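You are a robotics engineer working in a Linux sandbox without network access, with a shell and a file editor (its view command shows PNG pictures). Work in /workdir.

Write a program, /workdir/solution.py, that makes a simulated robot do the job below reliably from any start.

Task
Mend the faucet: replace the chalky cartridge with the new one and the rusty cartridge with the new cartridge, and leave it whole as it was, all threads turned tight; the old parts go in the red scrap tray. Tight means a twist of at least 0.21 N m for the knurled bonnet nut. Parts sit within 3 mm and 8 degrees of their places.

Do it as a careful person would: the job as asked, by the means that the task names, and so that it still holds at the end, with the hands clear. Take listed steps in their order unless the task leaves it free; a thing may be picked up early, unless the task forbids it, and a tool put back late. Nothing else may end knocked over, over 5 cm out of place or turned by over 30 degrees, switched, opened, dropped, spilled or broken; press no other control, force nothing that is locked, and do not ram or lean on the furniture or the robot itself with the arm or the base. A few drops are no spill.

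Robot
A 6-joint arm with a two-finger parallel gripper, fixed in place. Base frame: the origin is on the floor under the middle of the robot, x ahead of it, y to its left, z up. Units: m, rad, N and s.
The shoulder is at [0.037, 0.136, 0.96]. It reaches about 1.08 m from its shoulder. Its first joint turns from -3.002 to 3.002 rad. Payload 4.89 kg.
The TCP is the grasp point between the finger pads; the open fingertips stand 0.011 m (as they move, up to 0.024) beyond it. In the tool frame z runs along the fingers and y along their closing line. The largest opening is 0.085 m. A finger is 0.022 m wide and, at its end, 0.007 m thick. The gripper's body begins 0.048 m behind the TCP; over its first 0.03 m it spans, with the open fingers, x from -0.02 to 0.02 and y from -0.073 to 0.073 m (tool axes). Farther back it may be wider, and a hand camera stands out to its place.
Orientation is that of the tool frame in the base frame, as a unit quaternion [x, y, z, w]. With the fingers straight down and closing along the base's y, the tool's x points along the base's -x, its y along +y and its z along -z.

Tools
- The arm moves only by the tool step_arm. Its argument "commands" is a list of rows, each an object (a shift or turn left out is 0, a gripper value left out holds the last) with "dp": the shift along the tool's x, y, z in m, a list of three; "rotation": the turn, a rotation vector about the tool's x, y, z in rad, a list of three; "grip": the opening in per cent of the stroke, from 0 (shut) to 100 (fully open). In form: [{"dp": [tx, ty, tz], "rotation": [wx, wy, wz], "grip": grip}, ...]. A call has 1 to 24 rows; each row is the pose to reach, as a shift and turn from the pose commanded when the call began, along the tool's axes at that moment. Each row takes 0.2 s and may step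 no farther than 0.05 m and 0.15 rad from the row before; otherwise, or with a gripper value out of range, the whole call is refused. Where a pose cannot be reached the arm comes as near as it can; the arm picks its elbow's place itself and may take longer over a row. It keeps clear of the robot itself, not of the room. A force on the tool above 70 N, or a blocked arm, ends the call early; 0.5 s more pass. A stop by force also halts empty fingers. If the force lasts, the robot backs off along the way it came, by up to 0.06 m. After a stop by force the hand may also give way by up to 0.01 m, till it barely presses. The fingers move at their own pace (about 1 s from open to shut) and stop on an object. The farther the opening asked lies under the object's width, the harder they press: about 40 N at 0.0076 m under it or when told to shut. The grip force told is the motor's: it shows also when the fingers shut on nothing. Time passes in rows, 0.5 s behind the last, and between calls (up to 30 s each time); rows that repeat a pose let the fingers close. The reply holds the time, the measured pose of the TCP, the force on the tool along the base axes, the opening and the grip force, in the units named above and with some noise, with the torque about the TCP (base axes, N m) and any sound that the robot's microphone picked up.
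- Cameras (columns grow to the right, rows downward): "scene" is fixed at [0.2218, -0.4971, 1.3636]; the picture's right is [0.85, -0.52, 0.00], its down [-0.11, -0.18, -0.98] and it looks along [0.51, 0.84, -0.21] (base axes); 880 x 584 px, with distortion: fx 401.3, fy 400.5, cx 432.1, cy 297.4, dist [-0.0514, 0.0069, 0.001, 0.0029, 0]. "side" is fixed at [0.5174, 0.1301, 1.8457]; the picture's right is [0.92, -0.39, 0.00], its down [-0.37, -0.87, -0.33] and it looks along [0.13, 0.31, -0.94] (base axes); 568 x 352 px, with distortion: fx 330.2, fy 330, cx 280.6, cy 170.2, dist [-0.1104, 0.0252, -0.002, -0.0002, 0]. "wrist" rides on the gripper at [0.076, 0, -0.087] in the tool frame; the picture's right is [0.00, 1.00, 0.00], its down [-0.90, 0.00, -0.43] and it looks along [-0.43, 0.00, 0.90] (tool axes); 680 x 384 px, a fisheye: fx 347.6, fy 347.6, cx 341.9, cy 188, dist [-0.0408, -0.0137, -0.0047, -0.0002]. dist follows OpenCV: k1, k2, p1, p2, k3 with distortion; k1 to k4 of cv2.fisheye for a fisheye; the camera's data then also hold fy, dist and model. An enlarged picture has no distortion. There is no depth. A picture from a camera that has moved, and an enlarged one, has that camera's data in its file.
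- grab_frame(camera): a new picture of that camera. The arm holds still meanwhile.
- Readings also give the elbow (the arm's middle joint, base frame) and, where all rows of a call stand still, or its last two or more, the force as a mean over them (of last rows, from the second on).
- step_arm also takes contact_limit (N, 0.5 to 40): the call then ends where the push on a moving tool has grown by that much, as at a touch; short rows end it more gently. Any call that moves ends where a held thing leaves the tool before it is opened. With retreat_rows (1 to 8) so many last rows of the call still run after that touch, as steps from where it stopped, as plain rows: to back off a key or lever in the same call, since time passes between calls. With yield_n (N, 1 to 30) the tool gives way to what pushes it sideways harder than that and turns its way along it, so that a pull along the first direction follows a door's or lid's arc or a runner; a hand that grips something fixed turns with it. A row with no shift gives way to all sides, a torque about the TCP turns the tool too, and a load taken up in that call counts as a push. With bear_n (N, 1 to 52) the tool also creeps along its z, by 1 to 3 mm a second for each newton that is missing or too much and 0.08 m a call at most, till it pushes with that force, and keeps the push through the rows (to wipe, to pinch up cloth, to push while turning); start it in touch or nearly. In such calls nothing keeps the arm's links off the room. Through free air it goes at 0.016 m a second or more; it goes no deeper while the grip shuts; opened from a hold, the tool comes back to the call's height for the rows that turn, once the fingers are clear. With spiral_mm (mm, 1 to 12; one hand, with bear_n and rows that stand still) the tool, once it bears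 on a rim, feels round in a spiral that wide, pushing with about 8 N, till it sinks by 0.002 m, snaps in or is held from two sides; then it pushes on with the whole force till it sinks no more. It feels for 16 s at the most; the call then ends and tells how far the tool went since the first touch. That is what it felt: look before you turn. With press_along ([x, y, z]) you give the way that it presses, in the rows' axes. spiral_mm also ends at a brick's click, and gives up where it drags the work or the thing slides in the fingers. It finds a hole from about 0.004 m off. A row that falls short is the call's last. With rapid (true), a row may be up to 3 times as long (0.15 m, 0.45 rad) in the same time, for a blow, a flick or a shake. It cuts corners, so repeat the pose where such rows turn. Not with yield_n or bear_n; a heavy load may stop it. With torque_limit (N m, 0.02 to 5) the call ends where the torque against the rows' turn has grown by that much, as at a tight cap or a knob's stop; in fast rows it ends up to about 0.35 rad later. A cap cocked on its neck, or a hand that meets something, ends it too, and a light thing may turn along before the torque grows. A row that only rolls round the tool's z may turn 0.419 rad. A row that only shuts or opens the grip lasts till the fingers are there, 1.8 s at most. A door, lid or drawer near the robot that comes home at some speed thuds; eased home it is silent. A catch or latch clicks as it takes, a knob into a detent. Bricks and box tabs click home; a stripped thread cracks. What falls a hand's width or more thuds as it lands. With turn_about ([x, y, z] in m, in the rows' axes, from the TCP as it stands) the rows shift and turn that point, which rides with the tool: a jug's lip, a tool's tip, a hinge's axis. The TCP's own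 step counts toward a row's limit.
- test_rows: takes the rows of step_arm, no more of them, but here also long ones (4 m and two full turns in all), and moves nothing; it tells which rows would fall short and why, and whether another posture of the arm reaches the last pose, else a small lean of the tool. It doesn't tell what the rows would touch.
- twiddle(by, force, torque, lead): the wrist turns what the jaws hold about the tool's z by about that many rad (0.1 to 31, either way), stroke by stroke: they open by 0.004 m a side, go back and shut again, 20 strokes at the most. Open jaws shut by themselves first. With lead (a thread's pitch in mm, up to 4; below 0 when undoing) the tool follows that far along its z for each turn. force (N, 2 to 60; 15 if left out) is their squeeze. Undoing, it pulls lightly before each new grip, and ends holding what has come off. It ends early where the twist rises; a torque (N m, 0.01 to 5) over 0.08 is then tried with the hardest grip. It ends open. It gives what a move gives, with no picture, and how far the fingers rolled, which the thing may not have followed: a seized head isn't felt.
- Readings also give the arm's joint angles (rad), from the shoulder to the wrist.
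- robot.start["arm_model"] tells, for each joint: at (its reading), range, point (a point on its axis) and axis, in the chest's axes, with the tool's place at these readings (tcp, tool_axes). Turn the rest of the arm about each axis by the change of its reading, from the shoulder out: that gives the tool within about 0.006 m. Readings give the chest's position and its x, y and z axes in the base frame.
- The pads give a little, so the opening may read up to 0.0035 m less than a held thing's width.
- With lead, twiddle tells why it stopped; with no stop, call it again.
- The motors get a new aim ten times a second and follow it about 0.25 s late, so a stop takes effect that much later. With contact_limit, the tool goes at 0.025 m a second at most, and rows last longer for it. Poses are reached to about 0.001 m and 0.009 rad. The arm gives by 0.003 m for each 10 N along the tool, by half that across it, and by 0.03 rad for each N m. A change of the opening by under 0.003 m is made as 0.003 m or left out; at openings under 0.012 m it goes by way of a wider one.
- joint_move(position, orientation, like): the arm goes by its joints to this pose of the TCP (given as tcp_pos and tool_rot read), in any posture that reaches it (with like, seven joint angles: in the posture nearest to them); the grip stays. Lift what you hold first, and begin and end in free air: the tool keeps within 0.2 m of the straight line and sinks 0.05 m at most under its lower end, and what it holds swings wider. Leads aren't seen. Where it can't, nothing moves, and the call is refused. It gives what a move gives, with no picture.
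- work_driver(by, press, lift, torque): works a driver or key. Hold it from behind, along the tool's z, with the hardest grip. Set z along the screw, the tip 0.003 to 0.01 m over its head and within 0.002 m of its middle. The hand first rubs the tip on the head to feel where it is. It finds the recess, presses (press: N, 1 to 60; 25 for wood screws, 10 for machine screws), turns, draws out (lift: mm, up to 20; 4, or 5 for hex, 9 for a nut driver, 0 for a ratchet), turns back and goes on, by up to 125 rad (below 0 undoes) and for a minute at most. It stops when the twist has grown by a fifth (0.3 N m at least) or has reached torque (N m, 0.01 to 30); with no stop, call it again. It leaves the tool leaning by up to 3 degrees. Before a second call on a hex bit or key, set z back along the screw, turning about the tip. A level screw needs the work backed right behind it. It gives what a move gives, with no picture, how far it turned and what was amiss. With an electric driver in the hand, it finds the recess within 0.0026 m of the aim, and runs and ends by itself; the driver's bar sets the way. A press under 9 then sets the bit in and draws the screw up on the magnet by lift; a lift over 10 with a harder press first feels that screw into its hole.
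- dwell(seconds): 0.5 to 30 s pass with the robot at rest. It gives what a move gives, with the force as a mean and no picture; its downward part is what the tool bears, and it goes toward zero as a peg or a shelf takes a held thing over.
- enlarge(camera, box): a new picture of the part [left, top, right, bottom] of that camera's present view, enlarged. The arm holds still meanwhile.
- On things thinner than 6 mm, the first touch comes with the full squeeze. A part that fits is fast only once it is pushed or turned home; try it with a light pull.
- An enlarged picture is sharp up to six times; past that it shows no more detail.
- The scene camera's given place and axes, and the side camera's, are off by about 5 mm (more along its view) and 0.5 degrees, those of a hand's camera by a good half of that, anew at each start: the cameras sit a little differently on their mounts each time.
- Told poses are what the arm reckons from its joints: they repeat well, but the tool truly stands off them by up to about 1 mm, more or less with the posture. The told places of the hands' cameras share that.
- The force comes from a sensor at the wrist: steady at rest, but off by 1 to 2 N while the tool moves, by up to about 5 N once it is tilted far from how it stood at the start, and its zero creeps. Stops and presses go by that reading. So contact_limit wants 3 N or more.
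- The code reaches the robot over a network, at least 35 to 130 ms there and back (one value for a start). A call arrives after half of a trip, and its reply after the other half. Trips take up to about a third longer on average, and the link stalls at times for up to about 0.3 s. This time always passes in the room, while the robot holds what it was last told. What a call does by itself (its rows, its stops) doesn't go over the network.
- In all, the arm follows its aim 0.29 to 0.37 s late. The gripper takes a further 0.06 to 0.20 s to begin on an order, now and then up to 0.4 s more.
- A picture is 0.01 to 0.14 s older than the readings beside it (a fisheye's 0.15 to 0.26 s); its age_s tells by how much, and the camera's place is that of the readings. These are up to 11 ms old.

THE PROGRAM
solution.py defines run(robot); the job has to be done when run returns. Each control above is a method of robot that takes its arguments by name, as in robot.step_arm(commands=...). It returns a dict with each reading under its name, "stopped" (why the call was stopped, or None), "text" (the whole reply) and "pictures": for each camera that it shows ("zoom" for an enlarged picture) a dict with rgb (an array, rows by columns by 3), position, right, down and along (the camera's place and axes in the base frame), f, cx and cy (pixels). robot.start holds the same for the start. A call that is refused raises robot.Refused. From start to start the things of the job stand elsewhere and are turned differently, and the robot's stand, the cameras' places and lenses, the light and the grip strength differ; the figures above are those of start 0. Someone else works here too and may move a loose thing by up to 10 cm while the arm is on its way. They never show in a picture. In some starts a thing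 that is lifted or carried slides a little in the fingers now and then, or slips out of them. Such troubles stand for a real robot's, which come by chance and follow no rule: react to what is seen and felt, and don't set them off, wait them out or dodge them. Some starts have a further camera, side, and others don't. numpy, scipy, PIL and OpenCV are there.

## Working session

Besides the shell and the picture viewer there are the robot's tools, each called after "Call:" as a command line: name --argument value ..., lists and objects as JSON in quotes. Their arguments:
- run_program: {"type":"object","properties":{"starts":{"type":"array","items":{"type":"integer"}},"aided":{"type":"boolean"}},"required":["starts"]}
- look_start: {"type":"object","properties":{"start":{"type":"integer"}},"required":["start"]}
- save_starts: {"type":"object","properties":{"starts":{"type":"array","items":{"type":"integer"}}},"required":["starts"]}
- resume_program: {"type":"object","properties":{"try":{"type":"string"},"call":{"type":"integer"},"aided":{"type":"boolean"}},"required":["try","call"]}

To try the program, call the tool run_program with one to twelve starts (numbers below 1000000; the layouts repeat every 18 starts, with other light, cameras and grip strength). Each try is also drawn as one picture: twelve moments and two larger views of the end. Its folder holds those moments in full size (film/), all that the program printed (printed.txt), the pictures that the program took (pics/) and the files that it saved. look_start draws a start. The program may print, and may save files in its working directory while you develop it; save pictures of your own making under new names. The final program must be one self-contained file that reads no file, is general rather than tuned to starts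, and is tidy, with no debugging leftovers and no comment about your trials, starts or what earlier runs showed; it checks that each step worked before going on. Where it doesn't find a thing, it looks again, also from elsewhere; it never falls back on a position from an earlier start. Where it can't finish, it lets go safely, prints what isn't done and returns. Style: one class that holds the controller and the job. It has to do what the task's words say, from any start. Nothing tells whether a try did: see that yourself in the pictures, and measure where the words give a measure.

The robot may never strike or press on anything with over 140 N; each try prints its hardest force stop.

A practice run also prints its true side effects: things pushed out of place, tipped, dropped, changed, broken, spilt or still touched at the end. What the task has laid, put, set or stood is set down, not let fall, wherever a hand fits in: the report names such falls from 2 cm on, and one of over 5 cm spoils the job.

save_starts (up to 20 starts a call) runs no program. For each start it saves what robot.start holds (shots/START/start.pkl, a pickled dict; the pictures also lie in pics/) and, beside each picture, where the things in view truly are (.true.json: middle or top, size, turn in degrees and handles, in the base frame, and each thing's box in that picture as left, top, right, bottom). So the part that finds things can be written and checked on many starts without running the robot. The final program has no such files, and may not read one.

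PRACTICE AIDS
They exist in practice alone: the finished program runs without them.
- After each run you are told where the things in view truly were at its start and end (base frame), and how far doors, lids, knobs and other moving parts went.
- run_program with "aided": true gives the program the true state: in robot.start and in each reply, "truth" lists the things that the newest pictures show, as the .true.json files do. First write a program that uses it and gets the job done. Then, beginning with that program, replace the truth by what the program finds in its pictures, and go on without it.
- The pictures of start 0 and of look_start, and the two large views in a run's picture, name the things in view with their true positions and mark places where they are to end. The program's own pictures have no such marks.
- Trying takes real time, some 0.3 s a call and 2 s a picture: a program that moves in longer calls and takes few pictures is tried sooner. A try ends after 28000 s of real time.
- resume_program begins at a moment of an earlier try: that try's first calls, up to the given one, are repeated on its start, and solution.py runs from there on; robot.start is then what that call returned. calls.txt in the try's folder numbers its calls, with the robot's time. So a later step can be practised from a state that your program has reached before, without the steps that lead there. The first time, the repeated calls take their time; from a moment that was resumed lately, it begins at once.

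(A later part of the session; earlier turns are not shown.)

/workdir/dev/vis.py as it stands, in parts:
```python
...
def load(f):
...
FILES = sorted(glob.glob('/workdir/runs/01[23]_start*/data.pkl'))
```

View /workdir/pics/m.png

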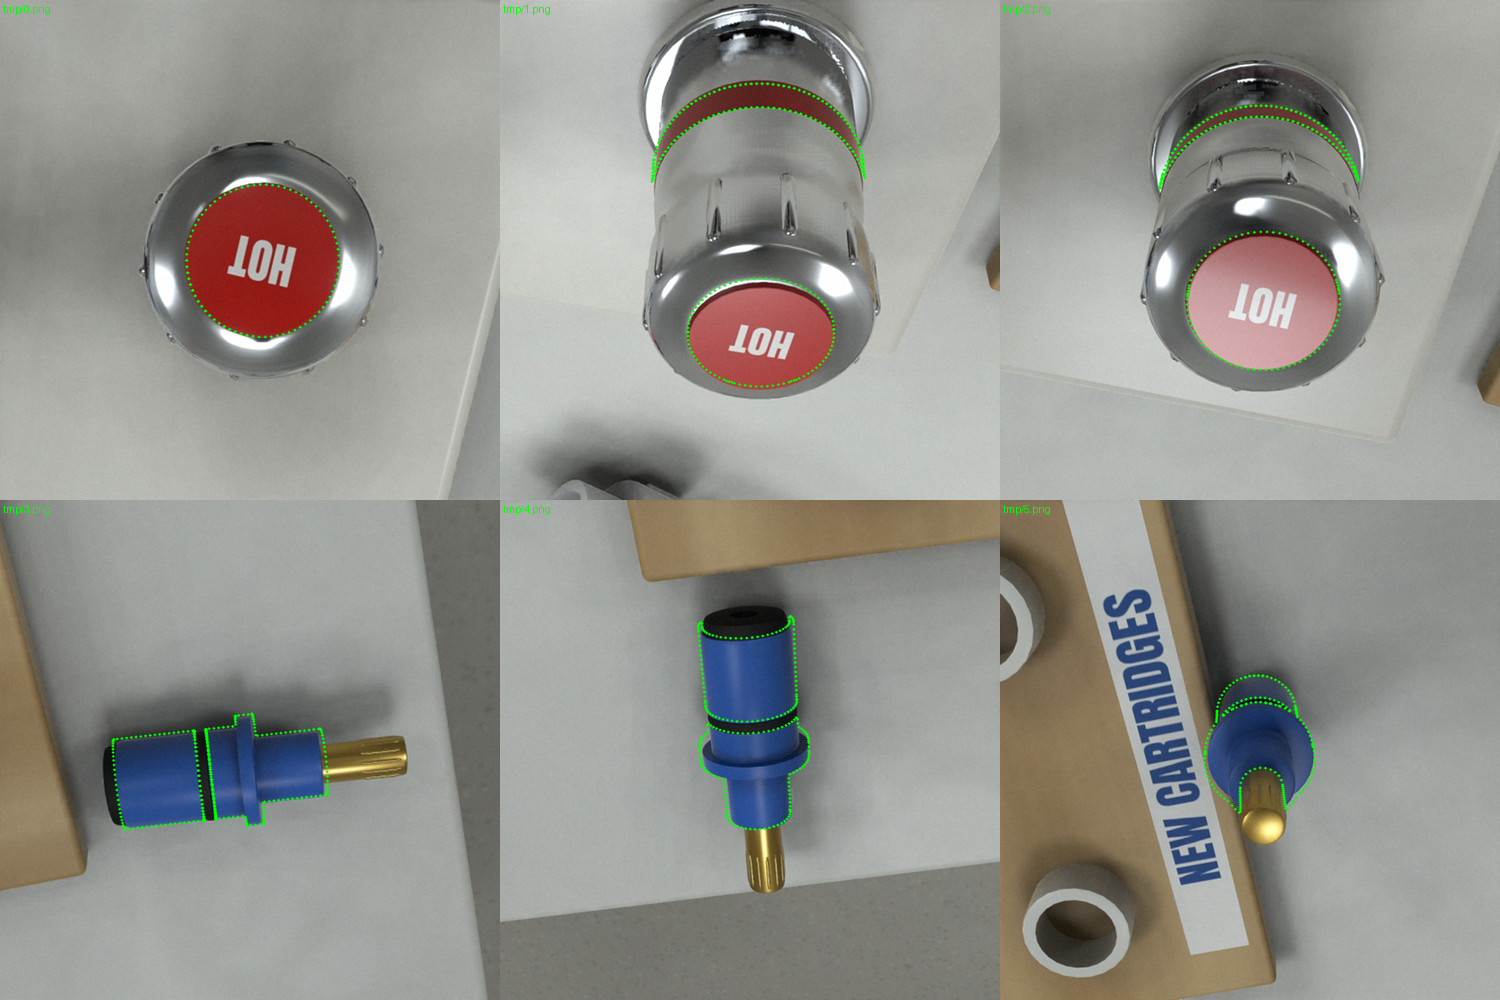

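```bash
cd /workdir && ls -la . dev runs shots | head -120
```

```text
.:
total 36
drwxr-xr-x  7 agent agent 4096 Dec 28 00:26 .
drwxr-xr-x 22 root  root  4096 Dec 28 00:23 ..
drwxr-xr-x  2 agent agent 4096 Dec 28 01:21 dev
drwxr-xr-x  2 agent agent 4096 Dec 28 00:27 pics
drwxr-xr-x 24 agent agent 4096 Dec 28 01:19 runs
drwxr-xr-x 20 agent agent 4096 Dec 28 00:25 shots
-rw-r--r--  1 agent agent 5313 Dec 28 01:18 solution.py
drwxr-xr-x  3 agent agent 4096 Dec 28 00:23 start0

dev:
total 48
drwxr-xr-x 2 agent agent 4096 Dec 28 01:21 .
drwxr-xr-x 7 agent agent 4096 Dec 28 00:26 ..
-rw-r--r-- 1 agent agent 3086 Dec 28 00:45 base.py
-rw-r--r-- 1 agent agent 5313 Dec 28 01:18 collect.py
-rw-r--r-- 1 agent agent 2306 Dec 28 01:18 core.py
-rw-r--r-- 1 agent agent  715 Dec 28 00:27 mont.py
-rw-r--r-- 1 agent agent  940 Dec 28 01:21 t1.py
-rw-r--r-- 1 agent agent 9776 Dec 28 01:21 vis.py

runs:
total 96
drwxr-xr-x 24 agent agent 4096 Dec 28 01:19 .
drwxr-xr-x  7 agent agent 4096 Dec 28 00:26 ..
drwxr-xr-x  3 agent agent 4096 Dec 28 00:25 002_start1
drwxr-xr-x  4 agent agent 4096 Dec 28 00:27 003_start1
drwxr-xr-x  4 agent agent 4096 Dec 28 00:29 004_start1
drwxr-xr-x  4 agent agent 4096 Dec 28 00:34 005_start1
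drwxr-xr-x  4 agent agent 4096 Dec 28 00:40 006_start1
drwxr-xr-x  4 agent agent 4096 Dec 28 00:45 007_start1
drwxr-xr-x  4 agent agent 4096 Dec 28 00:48 008_start1
drwxr-xr-x  4 agent agent 4096 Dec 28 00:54 009_start1
drwxr-xr-x  4 agent agent 4096 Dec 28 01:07 010_start1
drwxr-xr-x  4 agent agent 4096 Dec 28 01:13 011_start1
drwxr-xr-x  4 agent agent 4096 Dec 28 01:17 012_start0
drwxr-xr-x  4 agent agent 4096 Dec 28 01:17 012_start5
drwxr-xr-x  4 agent agent 4096 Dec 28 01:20 013_start1
drwxr-xr-x  4 agent agent 4096 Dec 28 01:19 013_start10
drwxr-xr-x  4 agent agent 4096 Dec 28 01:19 013_start12
drwxr-xr-x  4 agent agent 4096 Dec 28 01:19 013_start14
drwxr-xr-x  4 agent agent 4096 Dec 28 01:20 013_start17
drwxr-xr-x  4 agent agent 4096 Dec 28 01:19 013_start2
drwxr-xr-x  4 agent agent 4096 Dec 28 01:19 013_start3
drwxr-xr-x  4 agent agent 4096 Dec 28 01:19 013_start6
drwxr-xr-x  4 agent agent 4096 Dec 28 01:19 013_start7
drwxr-xr-x  4 agent agent 4096 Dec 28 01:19 013_start9

shots:
total 80
drwxr-xr-x 20 agent agent 4096 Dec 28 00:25 .
drwxr-xr-x  7 agent agent 4096 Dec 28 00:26 ..
drwxr-xr-x  3 agent agent 4096 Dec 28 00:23 0
drwxr-xr-x  3 agent agent 4096 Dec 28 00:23 1
drwxr-xr-x  3 agent agent 4096 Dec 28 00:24 10
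drwxr-xr-x  3 agent agent 4096 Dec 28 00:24 11
drwxr-xr-x  3 agent agent 4096 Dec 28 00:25 12
drwxr-xr-x  3 agent agent 4096 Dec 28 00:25 13
drwxr-xr-x  3 agent agent 4096 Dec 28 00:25 14
drwxr-xr-x  3 agent agent 4096 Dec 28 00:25 15
drwxr-xr-x  3 agent agent 4096 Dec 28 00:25 16
drwxr-xr-x  3 agent agent 4096 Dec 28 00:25 17
drwxr-xr-x  3 agent agent 4096 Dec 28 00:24 2
drwxr-xr-x  3 agent agent 4096 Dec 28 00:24 3
drwxr-xr-x  3 agent agent 4096 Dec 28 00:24 4
drwxr-xr-x  3 agent agent 4096 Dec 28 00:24 5
drwxr-xr-x  3 agent agent 4096 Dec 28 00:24 6
drwxr-xr-x  3 agent agent 4096 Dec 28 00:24 7
drwxr-xr-x  3 agent agent 4096 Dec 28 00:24 8
drwxr-xr-x  3 agent agent 4096 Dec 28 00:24 9
```

```bash
cd /workdir && cat dev/core.py && cat dev/vis.py
```

```text
import numpy as np, cv2, pickle
from types import SimpleNamespace as Record
from scipy.spatial.transform import Rotation
UP = np.array([0.0, 0.0, 1.0])
def unit(v): return v / np.linalg.norm(v)
def flat(a): return np.array([np.cos(a), np.sin(a), 0.0])
def facing(heading, lean=0.0):
    return Rotation.from_euler('ZY', [heading, -lean]).as_matrix() @ np.diag([-1.0, 1.0, -1.0])
class Core:
    def __init__(self, robot):
        self.robot = robot
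        self.read(robot.start)
        self.aim = self.tcp, self.tool
    def read(self, reply):
        self.reply = reply
        self.tcp = np.array(reply['tcp_pos']); self.tool = Rotation.from_quat(reply['tool_rot']).as_matrix()
    def posture(self, p, z):
        w = p - 0.242 * z - [0.06, 0, 0.96]
        turn = np.arctan2(w[1], w[0]) - np.arcsin(0.134 / np.hypot(w[0], w[1]))
        n = flat(turn + np.pi / 2); e = unit(np.cross(n, z))
        w1 = w + 0.1 * e - 0.134 * n
        return e, np.linalg.norm(w1)
    def roll(self, p, R):
        e, _ = self.posture(p, R[:, 2])
        return np.arctan2(np.cross(e, R[:, 0]) @ R[:, 2], e @ R[:, 0])
    def ok(self, p, R):
        return self.posture(p, R[:, 2])[1] < 0.812 and abs(self.roll(p, R)) < 2.95
    def move(self, p, R, grip=None):
        p0, R0 = self.aim
        a0, a1 = self.roll(p0, R0), self.roll(p, R)
        n = int(max(np.linalg.norm(p - p0) / 0.035, (abs(a1 - a0) + np.arccos(np.clip(R0[:, 2] @ R[:, 2], -1, 1)) + np.linalg.norm(p - p0) * 2) / 0.13)) + 1
        poses = []
        for t in np.arange(1, n + 1) / n:
            q = p0 + t * (p - p0); z = unit(R0[:, 2] * (1 - t) + R[:, 2] * t)
            e, _ = self.posture(q, z); a = a0 + t * (a1 - a0)
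            x = e * np.cos(a) + np.cross(z, e) * np.sin(a)
            poses.append((q, np.column_stack([x, np.cross(z, x), z])))
        poses += poses[-1:] * 2
        while poses:
            part, poses = poses[:24], poses[24:]
            p0, R0 = self.aim
            rows = [dict(dp=(R0.T @ (q - p0)).tolist(), rotation=Rotation.from_matrix(R0.T @ Q).as_rotvec().tolist()) for q, Q in part]
            self.read(self.robot.step_arm(commands=rows))
            self.aim = part[-1]
            if self.reply['stopped']:
                print('STOP', self.reply['stopped']); self.aim = self.tcp, self.tool; return
import numpy as np, cv2, pickle, glob
from types import SimpleNamespace as Record
from scipy.spatial.transform import Rotation
from scipy import ndimage
from core import unit, flat, facing, UP
np.set_printoptions(precision=4, suppress=True, linewidth=200)

def spin(v): return Rotation.from_rotvec(v).as_matrix()

class Vis:
    def __init__(self):
        self.mount = np.zeros(6); self.cast = np.ones(3)
    def make_view(self, pic, tcp, tool, width):
        axes = np.column_stack([pic['right'], pic['down'], pic['along']])
        axes = Rotation.from_matrix(axes).as_matrix()
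        return Record(rgb=pic['rgb'], told=(np.array(pic['position']), axes), focal=np.array([pic['f'], pic.get('fy', pic['f'])]),
                      centre=np.array([pic['cx'], pic['cy']]), bend=np.array(pic['dist']) if pic.get('model') == 'fisheye' else None,
                      tcp=tcp, tool=tool, width=width, tones={})
    def camera(self, view):
        place, axes = view.told
        return place + axes @ self.mount[:3], axes @ spin(self.mount[3:])
    def project(self, view, points):
        place, axes = self.camera(view)
        local = (points - place) @ axes
        if view.bend is None:
            return local[..., :2] / np.maximum(local[..., 2:], 1e-6) * view.focal + view.centre
        off = np.linalg.norm(local[..., :2], axis=-1, keepdims=True) + 1e-12
        angle = np.arctan2(off, local[..., 2:])
        bent = np.where(angle < 1.1, angle * np.polyval([*view.bend[::-1], 1], angle ** 2), 10.0)
        return local[..., :2] / off * bent * view.focal + view.centre
    def rays(self, view, pixels):
        plane = (pixels - view.centre) / view.focal
        if view.bend is not None:
            bent = np.linalg.norm(plane, axis=-1, keepdims=True) + 1e-12
            angle = bent
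            for _ in range(6):
                angle = np.minimum(bent / np.polyval([*view.bend[::-1], 1], angle ** 2), 1.3)
            plane = plane / bent * np.tan(angle)
        return np.concatenate([plane, np.ones_like(plane[..., :1])], axis=-1) @ self.camera(view)[1].T
    def tone(self, view, colour):
        if colour not in view.tones:
            rgb = cv2.GaussianBlur((view.rgb / self.cast).astype(np.float32), (0, 0), 0.8 if view.bend is not None else 1.5)
            r, g, b = np.moveaxis(rgb, 2, 0)
            grey = (r + g + b) / 3
            white = np.percentile(grey, 85)
            if colour == 'red': t = np.minimum(r - g, r - b) - 0.5 * np.abs(g - b)
            elif colour == 'blue': t = np.minimum(b - r, 2 * (b - g))
            elif colour == 'brass': t = np.minimum(r - b, 2 * (g - b))
            view.tones[colour] = t / (grey + 0.25 * white)
        return view.tones[colour]
    @staticmethod
    def sample(image, pixels):
        return ndimage.map_coordinates(image, [pixels[..., 1], pixels[..., 0]], order=1, cval=np.nan)
    @staticmethod
    def trace(shape, foot, axis, eye, rays):
        """-1 miss, else the colour flag of the first drum met"""
        low, high, radius, painted = np.array(shape).T
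        start = eye - foot; h = start @ axis; dh = (rays @ axis)[:, None] + 1e-12
        start = start - h * axis; across = rays - dh * axis
        a = (across ** 2).sum(1)[:, None] + 1e-18; b = (across @ start)[:, None]
        gap = b * b - a * (start @ start - radius ** 2)
        root = np.sqrt(np.maximum(gap, 0))
        t0, t1 = (low - h) / dh, (high - h) / dh
        enter = np.maximum((-b - root) / a, np.minimum(t0, t1)); leave = np.minimum((-b + root) / a, np.maximum(t0, t1))
        enter[(gap < 0) | (enter > leave)] = np.inf
        return np.where(np.isfinite(enter.min(1)), painted[enter.argmin(1)], -1)
    def behind_fingers(self, view, points):
        eye = (self.camera(view)[0] - view.tcp) @ view.tool
        local = (points - view.tcp) @ view.tool
        hidden = np.zeros(len(points), bool)
        for side in (1, -1):
            box = np.array([[-0.0125, side * (view.width / 2 - 0.0007), -0.08], [0.0125, side * (view.width / 2 + 0.03), 0.0255]])
            t = (box[:, None] - eye) / (local - eye + 1e-12)
            hidden |= t.min(0).max(1) < np.minimum(t.max(0).min(1), 1.0)
        return hidden
    def outline(self, view, shape, foot, axis):
        eye = self.camera(view)[0]
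        toward = eye - foot - (eye - foot) @ axis * axis
        near = unit(toward + 1e-9); side = np.cross(axis, near)
        points, tangents = [], []
        for low, high, radius, _ in shape:
            a = np.linspace(0, 2 * np.pi, int(radius * 6000), endpoint=False)[:, None]
            for h in {low, high} if high - low > 3e-4 else {high}:
                points.append(foot + h * axis + radius * (np.cos(a) * near + np.sin(a) * side))
                tangents.append(np.cos(a) * side - np.sin(a) * near)
            c = min(radius / np.linalg.norm(toward), 1.0)
            h = np.arange(low + 0.0007, high, 0.001)[:, None]
            for s in (1, -1):
                points.append(foot + h * axis + radius * (c * near + s * np.sqrt(1 - c * c) * side))
                tangents.append(axis + 0 * h)
        points, tangents = np.vstack(points), np.vstack(tangents)
        pixels = self.project(view, points)
        normals = (self.project(view, points + 1e-4 * tangents) - pixels)[:, ::-1] * [1, -1]
        normals /= np.linalg.norm(normals, axis=1, keepdims=True) + 1e-12
        left, right = (self.trace(shape, foot, axis, eye, self.rays(view, pixels + s * normals)) for s in (0.4, -0.4))
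        keep = ((left == 1) != (right == 1)) & (np.maximum(left, right) < 2) & ~self.behind_fingers(view, points)
        normals[left == 1] *= -1
        return points[keep], pixels[keep], normals[keep]
    def edges(self, view, kind, foot, axis, reach):
        points, pixels, normals = self.outline(view, kind.shape, foot, axis)
        slope = np.column_stack([((self.project(view, points + d) - pixels) * normals).sum(1) for d in 1e-5 * np.eye(3)]) / 1e-5
        scale = np.linalg.norm(slope, axis=1, keepdims=True)
        steps = np.linspace(-reach, reach, 41)
        tone = self.tone(view, kind.colour)
        gap = np.maximum(1.0, reach / 12 * scale)
        inner, outer = (self.sample(tone, pixels[:, None] + (steps * scale + s * gap)[..., None] * normals[:, None]) for s in (-1, 1))
        seen = np.isfinite(inner + outer).all(1)
        drop = (inner - outer)[seen]
        best = np.clip((drop * (1 - 0.6 * (steps / reach) ** 2)).argmax(1), 1, 39)
        a, b, c = (drop[np.arange(len(drop)), best + k] for k in (-1, 0, 1))
        offset = steps[best] + np.clip((a - c) / np.minimum(2 * (a - 2 * b + c), -1e-9), -1, 1) * reach / 20
        return points[seen], (slope / scale)[seen], offset, np.clip(b / 0.08 - 0.15, 0, 1)
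    def fit(self, kind, views, foot, axis, shift=np.eye(3), tilt=np.zeros((0, 3)), calibrate=False, reaches=(0.005, 0.004, 0.003, 0.002, 0.0012, 0.0008)):
        for reach in reaches:
            middle = foot + axis * kind.height / 2
            rows, offsets, weights = [], [], []
            for view in views:
                points, slope, offset, weight = self.edges(view, kind, foot, axis, reach)
                row = [slope @ shift.T, np.cross(points - middle, slope) @ tilt.T * 25]
                if calibrate:
                    eye, axes = self.camera(view)
                    row += [-slope @ axes, -np.cross(points - eye, slope) @ axes * 2]
                rows.append(np.hstack(row)); offsets.append(offset); weights.append(weight)
            self.dbg = [(o, w) for o, w in zip(offsets, weights)]
            rows, offsets, weights = np.vstack(rows), np.concatenate(offsets), np.concatenate(weights)
            if len(rows) < 20: return foot, axis, 0.0
            step = np.zeros(rows.shape[1])
            for spread in reach * np.array([1.0, 0.5, 0.3, 0.2]):
                w = weights / (1 + ((offsets - rows @ step) / spread) ** 2) ** 2
                step = np.linalg.solve((rows.T * w) @ rows + 0.02 * np.eye(len(step)), (rows.T * w) @ offsets)
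            n, m = len(shift), len(tilt)
            axis = spin(step[n:n + m] @ tilt * 25) @ axis
            foot = middle + step[:n] @ shift - axis * kind.height / 2
            if calibrate: self.mount = self.mount + step[-6:] * [1, 1, 1, 2, 2, 2]
        return foot, axis, np.mean(weights * (np.abs(offsets - rows @ step) < 0.0004))
    def draw(self, view, kind, foot, axis):
        im = view.rgb.copy()
        for p in self.outline(view, kind.shape, foot, axis)[1]:
            if np.all(np.abs(p) < 2000): cv2.circle(im, tuple(int(round(x * 8)) for x in p), 10, (0, 255, 0), -1, cv2.LINE_AA, 3)
        return im

def handle(colour, rc=0.013, b0=0.024, b1=0.032, rb=0.0215):
    return Record(colour=colour, height=0.071, shape=[(0, b0, rb, 0), (b0, b1, rb, 1), (b1, 0.066, rb, 0), (0.066, 0.070, 0.018, 0), (0.070, 0.071, rc, 1)])
def cartridge(h0=0.0025, o0=0.0195, o1=0.022, f0=0.0285, f1=0.032, n1=0.046, rb=0.0095, rf=0.0116, rn=0.007, rs=0.0042):
    return Record(colour='blue', height=0.064, shape=[(0, h0, rb - 0.0008, 0), (h0, o0, rb, 1), (o0, o1, rb + 0.0002, 0), (o1, f0, rb, 1), (f0, f1, rf, 1), (f1, n1, rn, 1), (n1, 0.064, rs, 0)])
def load(f):
    D = pickle.load(open(f, 'rb')); V = Vis()
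    for d in D['data']: d['view'] = V.make_view(d['pic'], d['tcp'], d['tool'], d['width'])
    rgb = np.vstack([d['pic']['rgb'][20:230, 120:560].reshape(-1, 3) for d in D['data'] if d['tag'] == 'map']).astype(float)
    rgb = rgb[(rgb.max(1) < 245) & (rgb.min(1) > 50)]
    V.cast = np.median(rgb / rgb.mean(1, keepdims=True), axis=0)
    D['get'] = lambda n: [t for t in D['truth'] if t['name'] == n]
    D['views'] = lambda n: [d['view'] for d in D['data'] if d['tag'] == n]
    return V, D
FILES = sorted(glob.glob('/workdir/runs/01[23]_start*/data.pkl'))
```

```bash
cd /workdir && cat dev/collect.py | sed -n 1,400p; cat dev/t1.py; cat dev/mont.py; nproc; free -g
```

```text
import numpy as np, cv2, pickle
from types import SimpleNamespace as Record
from scipy.spatial.transform import Rotation
UP = np.array([0.0, 0.0, 1.0])
def unit(v): return v / np.linalg.norm(v)
def flat(a): return np.array([np.cos(a), np.sin(a), 0.0])
def facing(heading, lean=0.0):
    return Rotation.from_euler('ZY', [heading, -lean]).as_matrix() @ np.diag([-1.0, 1.0, -1.0])
class Core:
    def __init__(self, robot):
        self.robot = robot
        self.read(robot.start)
        self.aim = self.tcp, self.tool
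    def read(self, reply):
        self.reply = reply
        self.tcp = np.array(reply['tcp_pos']); self.tool = Rotation.from_quat(reply['tool_rot']).as_matrix()
    def posture(self, p, z):
        w = p - 0.242 * z - [0.06, 0, 0.96]
        turn = np.arctan2(w[1], w[0]) - np.arcsin(0.134 / np.hypot(w[0], w[1]))
        n = flat(turn + np.pi / 2); e = unit(np.cross(n, z))
        w1 = w + 0.1 * e - 0.134 * n
        return e, np.linalg.norm(w1)
    def roll(self, p, R):
        e, _ = self.posture(p, R[:, 2])
        return np.arctan2(np.cross(e, R[:, 0]) @ R[:, 2], e @ R[:, 0])
    def ok(self, p, R):
        return self.posture(p, R[:, 2])[1] < 0.812 and abs(self.roll(p, R)) < 2.95
    def move(self, p, R, grip=None):
        p0, R0 = self.aim
        a0, a1 = self.roll(p0, R0), self.roll(p, R)
        n = int(max(np.linalg.norm(p - p0) / 0.035, (abs(a1 - a0) + np.arccos(np.clip(R0[:, 2] @ R[:, 2], -1, 1)) + np.linalg.norm(p - p0) * 2) / 0.13)) + 1
        poses = []
        for t in np.arange(1, n + 1) / n:
            q = p0 + t * (p - p0); z = unit(R0[:, 2] * (1 - t) + R[:, 2] * t)
            e, _ = self.posture(q, z); a = a0 + t * (a1 - a0)
            x = e * np.cos(a) + np.cross(z, e) * np.sin(a)
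            poses.append((q, np.column_stack([x, np.cross(z, x), z])))
        poses += poses[-1:] * 2
        while poses:
            part, poses = poses[:24], poses[24:]
            p0, R0 = self.aim
            rows = [dict(dp=(R0.T @ (q - p0)).tolist(), rotation=Rotation.from_matrix(R0.T @ Q).as_rotvec().tolist()) for q, Q in part]
            self.read(self.robot.step_arm(commands=rows))
            self.aim = part[-1]
            if self.reply['stopped']:
                print('STOP', self.reply['stopped']); self.aim = self.tcp, self.tool; return

def run(robot):
    c = Core(robot); data = []; T = {}
    def shot(tag, target=None, radius=0.05):
        if target is None:
            o = robot.grab_frame(camera='wrist'); pic = o['pictures']['wrist']
        else:
            w = robot.start['pictures']['wrist']
            q = c.tool.T @ (target - c.tcp) - [0.076, 0, -0.087]
            v = np.array([q[1], q @ [-0.902, 0, -0.431], q @ [-0.431, 0, 0.902]])
            th = np.arccos(unit(v)[2]); uv = np.array([w['cx'], w['cy']]) + w['f'] * th * v[:2] / np.hypot(*v[:2])
            h = max(57, w['f'] * radius / np.linalg.norm(v))
            H, W = w['rgb'].shape[:2]
            box = [int(max(0, uv[0] - h)), int(max(0, uv[1] - h)), int(min(W, uv[0] + h)), int(min(H, uv[1] + h))]
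            o = robot.enlarge(camera='wrist', box=box); pic = o['pictures']['zoom']
        for t in o['truth']: T[(t['name'], tuple(np.round(t.get('centre', t.get('top')), 2)))] = t
        data.append(dict(tag=tag, pic=pic, tcp=c.tcp, tool=c.tool, width=c.reply['gripper_width'], target=target, truth=o['truth'], q=c.reply['joint angles']))
    az = np.arctan2(c.tcp[1], c.tcp[0])
    for d in (0, 0.7, -0.7):
        c.move(0.6 * flat(az + d) + 1.2 * UP, facing(az + d, -0.25)); shot('survey')
    for t in robot.start['truth']: T[(t['name'], tuple(np.round(t.get('centre', t.get('top')), 2)))] = t
    get = lambda n: [t for k, t in T.items() if k[0] == n]
    hot, cold = (np.array(get(n)[0]['centre']) + 0.035 * UP for n in ('hot handle', 'cold handle'))
    v = unit(cold - hot); h0 = np.arctan2(v[1], v[0]) + np.pi / 2; u = flat(h0); mid = (hot + cold) / 2
    for a, b in ((-0.28, -0.05), (-0.05, 0.02), (0.2, 0.0)):
        p = mid + a * v + b * u; p[2] = 1.08
        while not c.ok(p, facing(h0, -0.2)): p[:2] *= 0.98
        c.move(p, facing(h0, -0.2)); shot('map')
    for name, cap in (('cold', cold), ('hot', hot)):
        az = np.arctan2(cap[1], cap[0])
        views = [(0, 0, 0.08), (2.2, 0, 0.08)] if name == 'cold' else [(2.3, 0, 0.08), (0.8, 0, 0.17), (-0.8, 0, 0.08), (-2.3, 0, 0.08), (0, -0.4, 0.1), (0, 0.4, 0.1), (0, 0, 0.06)]
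        for dh, lean, dist in views:
            R = facing(az + dh, lean); p = cap - dist * R[:, 2]
            if not c.ok(p, R): print('skip', name, dh, lean); continue
            c.move(p, R); shot(name, cap - 0.02 * UP, 0.045)
    c.move(c.tcp + 0.05 * UP, c.tool)
    for t in get('new cartridge'):
        m = np.array(t['centre']); az = np.arctan2(m[1], m[0])
        for dh, dist in ((-0.8, 0.16), (0.8, 0.09)):
            for lean in (0, 0.1, 0.2, 0.3, 0.4):
                R = Rotation.from_rotvec(-lean * flat(az + np.pi / 2)).as_matrix() @ facing(az + dh); p = m - dist * R[:, 2]
                if c.ok(p, R): break
            c.move(p, R); shot('new', m, 0.05)
        c.move(m + 0.2 * UP - 0.12 * flat(az), facing(az))
    pickle.dump(dict(data=data, truth=list(T.values())), open('data.pkl', 'wb'))
    print(len(data), max(abs(c.roll(d['tcp'], d['tool']) - d['q'][-1]) for d in data))
from vis import *
from PIL import Image
V,D=load(FILES[3]); print(FILES[3], V.cast)
foot=np.array(D['get']('hot handle')[0]['centre']); foot[2]=0.8243
K=handle('red')
f,a,q=V.fit(K,D['views']('hot'),foot,UP,calibrate=True); print(f-foot,q,V.mount)
ims=[V.draw(v,K,f,a) for v in D['views']('hot')[-3:]]
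t=D['get']('new cartridge')
C=cartridge()
for i in (0,1):
    ax=UP if t[i]['tilt']<10 else unit(flat(np.radians(t[i]['yaw']+90))+0.087*-UP)
    best=None
    for s in (1,-1):
        ax2=ax*[s,s,1]
        r=V.fit(C,D['views']('new')[2*i:2*i+2],np.array(t[i]['centre'])-0.032*ax2,ax2,tilt=np.eye(3)); print(s,t[i]['centre'],r[0]+0.032*r[1],r[1],r[2])
        if best is None or r[2]>best[2]: best=r
    ims+=[V.draw(v,C,*best[:2]) for v in D['views']('new')[2*i+(i):2*i+2]]
fs=[]
for i,im in enumerate(ims): Image.fromarray(im).save(f'/tmp/{i}.png'); fs.append(f'/tmp/{i}.png')
from mont import mont
mont('/workdir/pics/m.png',fs,3,500)
import sys
from PIL import Image, ImageDraw
import os
def mont(out, files, cols=3, w=600):
    ims=[Image.open(f).convert('RGB') for f in files]
    ims=[im.resize((w,int(im.height*w/im.width)),Image.LANCZOS) for im in ims]
    rows=[ims[i:i+cols] for i in range(0,len(ims),cols)]
    H=sum(max(i.height for i in r) for r in rows)
    M=Image.new('RGB',(w*min(cols,len(ims)),H)); y=0;k=0
    for r in rows:
        for j,im in enumerate(r):
            M.paste(im,(j*w,y)); ImageDraw.Draw(M).text((j*w+3,y+3),'/'.join(files[k].split('/')[-2:]),fill=(0,255,0)); k+=1
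        y+=max(i.height for i in r)
    M.save(out)
if __name__=='__main__':
    mont(sys.argv[1], sys.argv[4:], int(sys.argv[2]), int(sys.argv[3]))
2
               total        used        free      shared  buff/cache   available
Mem:               3           0           3           0           0           3
Swap:              0           0           0
```

```bash
cd /workdir/dev && python3 t1.py && python3 - <<'E'
import pickle
from vis import *
V,D=load(FILES[3])
for t in D['truth']: print({k:v for k,v in t.items() if k not in('box',)})
print([ (d['tag'],d['pic']['rgb'].shape) for d in D['data']])
E
```

```text
/workdir/runs/013_start10/data.pkl [1.     1.0144 0.9855]
[-0.0005  0.0005 -0.    ] 0.82745516 [-0.0025  0.0005  0.0008  0.0048  0.0048  0.0018]
1 [0.187, 0.919, 0.772] [0.1876 0.92   0.771 ] [-0.6168  0.7871  0.0065] 0.55461955
-1 [0.187, 0.919, 0.772] [0.1862 0.9231 0.7582] [ 0.6422 -0.7603  0.0975] 0.20817794
1 [0.205, 0.777, 0.792] [0.2046 0.7774 0.7938] [-0.0019 -0.0152  0.9999] 0.5715309
-1 [0.205, 0.777, 0.792] [0.2046 0.7774 0.7938] [-0.0019 -0.0152  0.9999] 0.5715309
{'name': 'demonstration faucet', 'centre': [0.423, 0.596, 0.849], 'size': [0.32, 0.15, 0.178], 'yaw': -41.0, 'tilt': 0, 'foot_top_z': [0.76, 0.938]}
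{'name': 'new cartridge', 'centre': [0.187, 0.919, 0.772], 'size': [0.023, 0.023, 0.064], 'yaw': 42.0, 'tilt': 85, 'foot_top_z': [0.753, 0.79]}
{'name': 'new cartridge', 'centre': [0.205, 0.777, 0.792], 'size': [0.023, 0.023, 0.064], 'yaw': -35.0, 'tilt': 0, 'foot_top_z': [0.76, 0.824]}
{'name': 'hot handle', 'centre': [0.347, 0.663, 0.86], 'size': [0.044, 0.044, 0.071], 'yaw': -41.0, 'tilt': 0, 'foot_top_z': [0.824, 0.895]}
{'name': 'cold handle', 'centre': [0.5, 0.529, 0.86], 'size': [0.044, 0.044, 0.071], 'yaw': -41.0, 'tilt': 0, 'foot_top_z': [0.824, 0.895]}
{'name': 'scrap', 'top': [0.663, 0.396, 0.764], 'size': [0.144, 0.114], 'yaw': -17.0}
{'name': 'plywood cartridge holder', 'centre': [0.245, 0.814, 0.772], 'size': [0.15, 0.09, 0.024], 'yaw': -48.0, 'tilt': 0, 'foot_top_z': [0.76, 0.784]}
{'name': 'outlet union nut', 'centre': [0.499, 0.843, 0.791], 'size': [0.061, 0.061, 0.029], 'yaw': 21.0, 'tilt': 90, 'foot_top_z': [0.76, 0.821]}
{'name': 'clear check valve', 'centre': [0.477, 0.9, 0.791], 'size': [0.061, 0.061, 0.192], 'yaw': 21.0, 'tilt': 90, 'foot_top_z': [0.76, 0.821]}
{'name': 'outlet tailpiece', 'centre': [0.505, 0.826, 0.791], 'size': [0.049, 0.049, 0.032], 'yaw': -159.0, 'tilt': 90, 'foot_top_z': [0.766, 0.815]}
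{'name': 'inlet union nut', 'centre': [0.455, 0.957, 0.791], 'size': [0.061, 0.061, 0.029], 'yaw': -159.0, 'tilt': 90, 'foot_top_z': [0.76, 0.821]}
{'name': 'blue parts tray', 'centre': [0.7, 0.594, 0.77], 'size': [0.17, 0.12, 0.02], 'yaw': -43.0, 'tilt': 0, 'foot_top_z': [0.76, 0.78]}
{'name': 'inlet tailpiece', 'centre': [0.448, 0.975, 0.791], 'size': [0.049, 0.049, 0.032], 'yaw': 21.0, 'tilt': 90, 'foot_top_z': [0.766, 0.815]}
{'name': 'red scrap tray', 'centre': [0.663, 0.396, 0.772], 'size': [0.15, 0.12, 0.025], 'yaw': -17.0, 'tilt': 0, 'foot_top_z': [0.76, 0.785]}
{'name': 'grey tailpiece', 'centre': [0.884, 0.403, 0.82], 'size': [0.049, 0.049, 0.032], 'yaw': 135.0, 'tilt': 180, 'foot_top_z': [0.804, 0.836]}
{'name': 'grey union nut', 'centre': [0.884, 0.403, 0.801], 'size': [0.061, 0.061, 0.029], 'yaw': -45.0, 'tilt': 0, 'foot_top_z': [0.787, 0.816]}
{'name': 'grey pipe union', 'centre': [0.884, 0.403, 0.782], 'size': [0.052, 0.052, 0.043], 'yaw': -45.0, 'tilt': 0, 'foot_top_z': [0.76, 0.803]}
{'name': 'wooden dowel', 'centre': [0.813, 0.636, 0.764], 'size': [0.2, 0.008, 0.008], 'yaw': -39.0, 'tilt': 0, 'foot_top_z': [0.76, 0.768]}
{'name': 'red desk sign', 'centre': [0.725, 0.825, 0.807], 'size': [0.05, 0.021, 0.093], 'yaw': -61.0, 'tilt': 0, 'foot_top_z': [0.76, 0.853]}
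{'name': 'desk sign back leaf', 'centre': [0.743, 0.835, 0.807], 'moves': 'turns', 'axis': [0.49, -0.87, 0.0], 'pivot': [0.734, 0.83, 0.84], 'now': 0.0, 'shut_open': [-20.0, 0.0]}
[('survey', (384, 680, 3)), ('survey', (384, 680, 3)), ('survey', (384, 680, 3)), ('map', (384, 680, 3)), ('map', (384, 680, 3)), ('map', (384, 680, 3)), ('cold', (680, 680, 3)), ('cold', (680, 680, 3)), ('hot', (680, 680, 3)), ('hot', (680, 680, 3)), ('hot', (680, 680, 3)), ('hot', (680, 680, 3)), ('hot', (680, 680, 3)), ('hot', (680, 680, 3)), ('hot', (680, 680, 3)), ('new', (680, 680, 3)), ('new', (680, 680, 3)), ('new', (680, 680, 3)), ('new', (680, 680, 3))]
```

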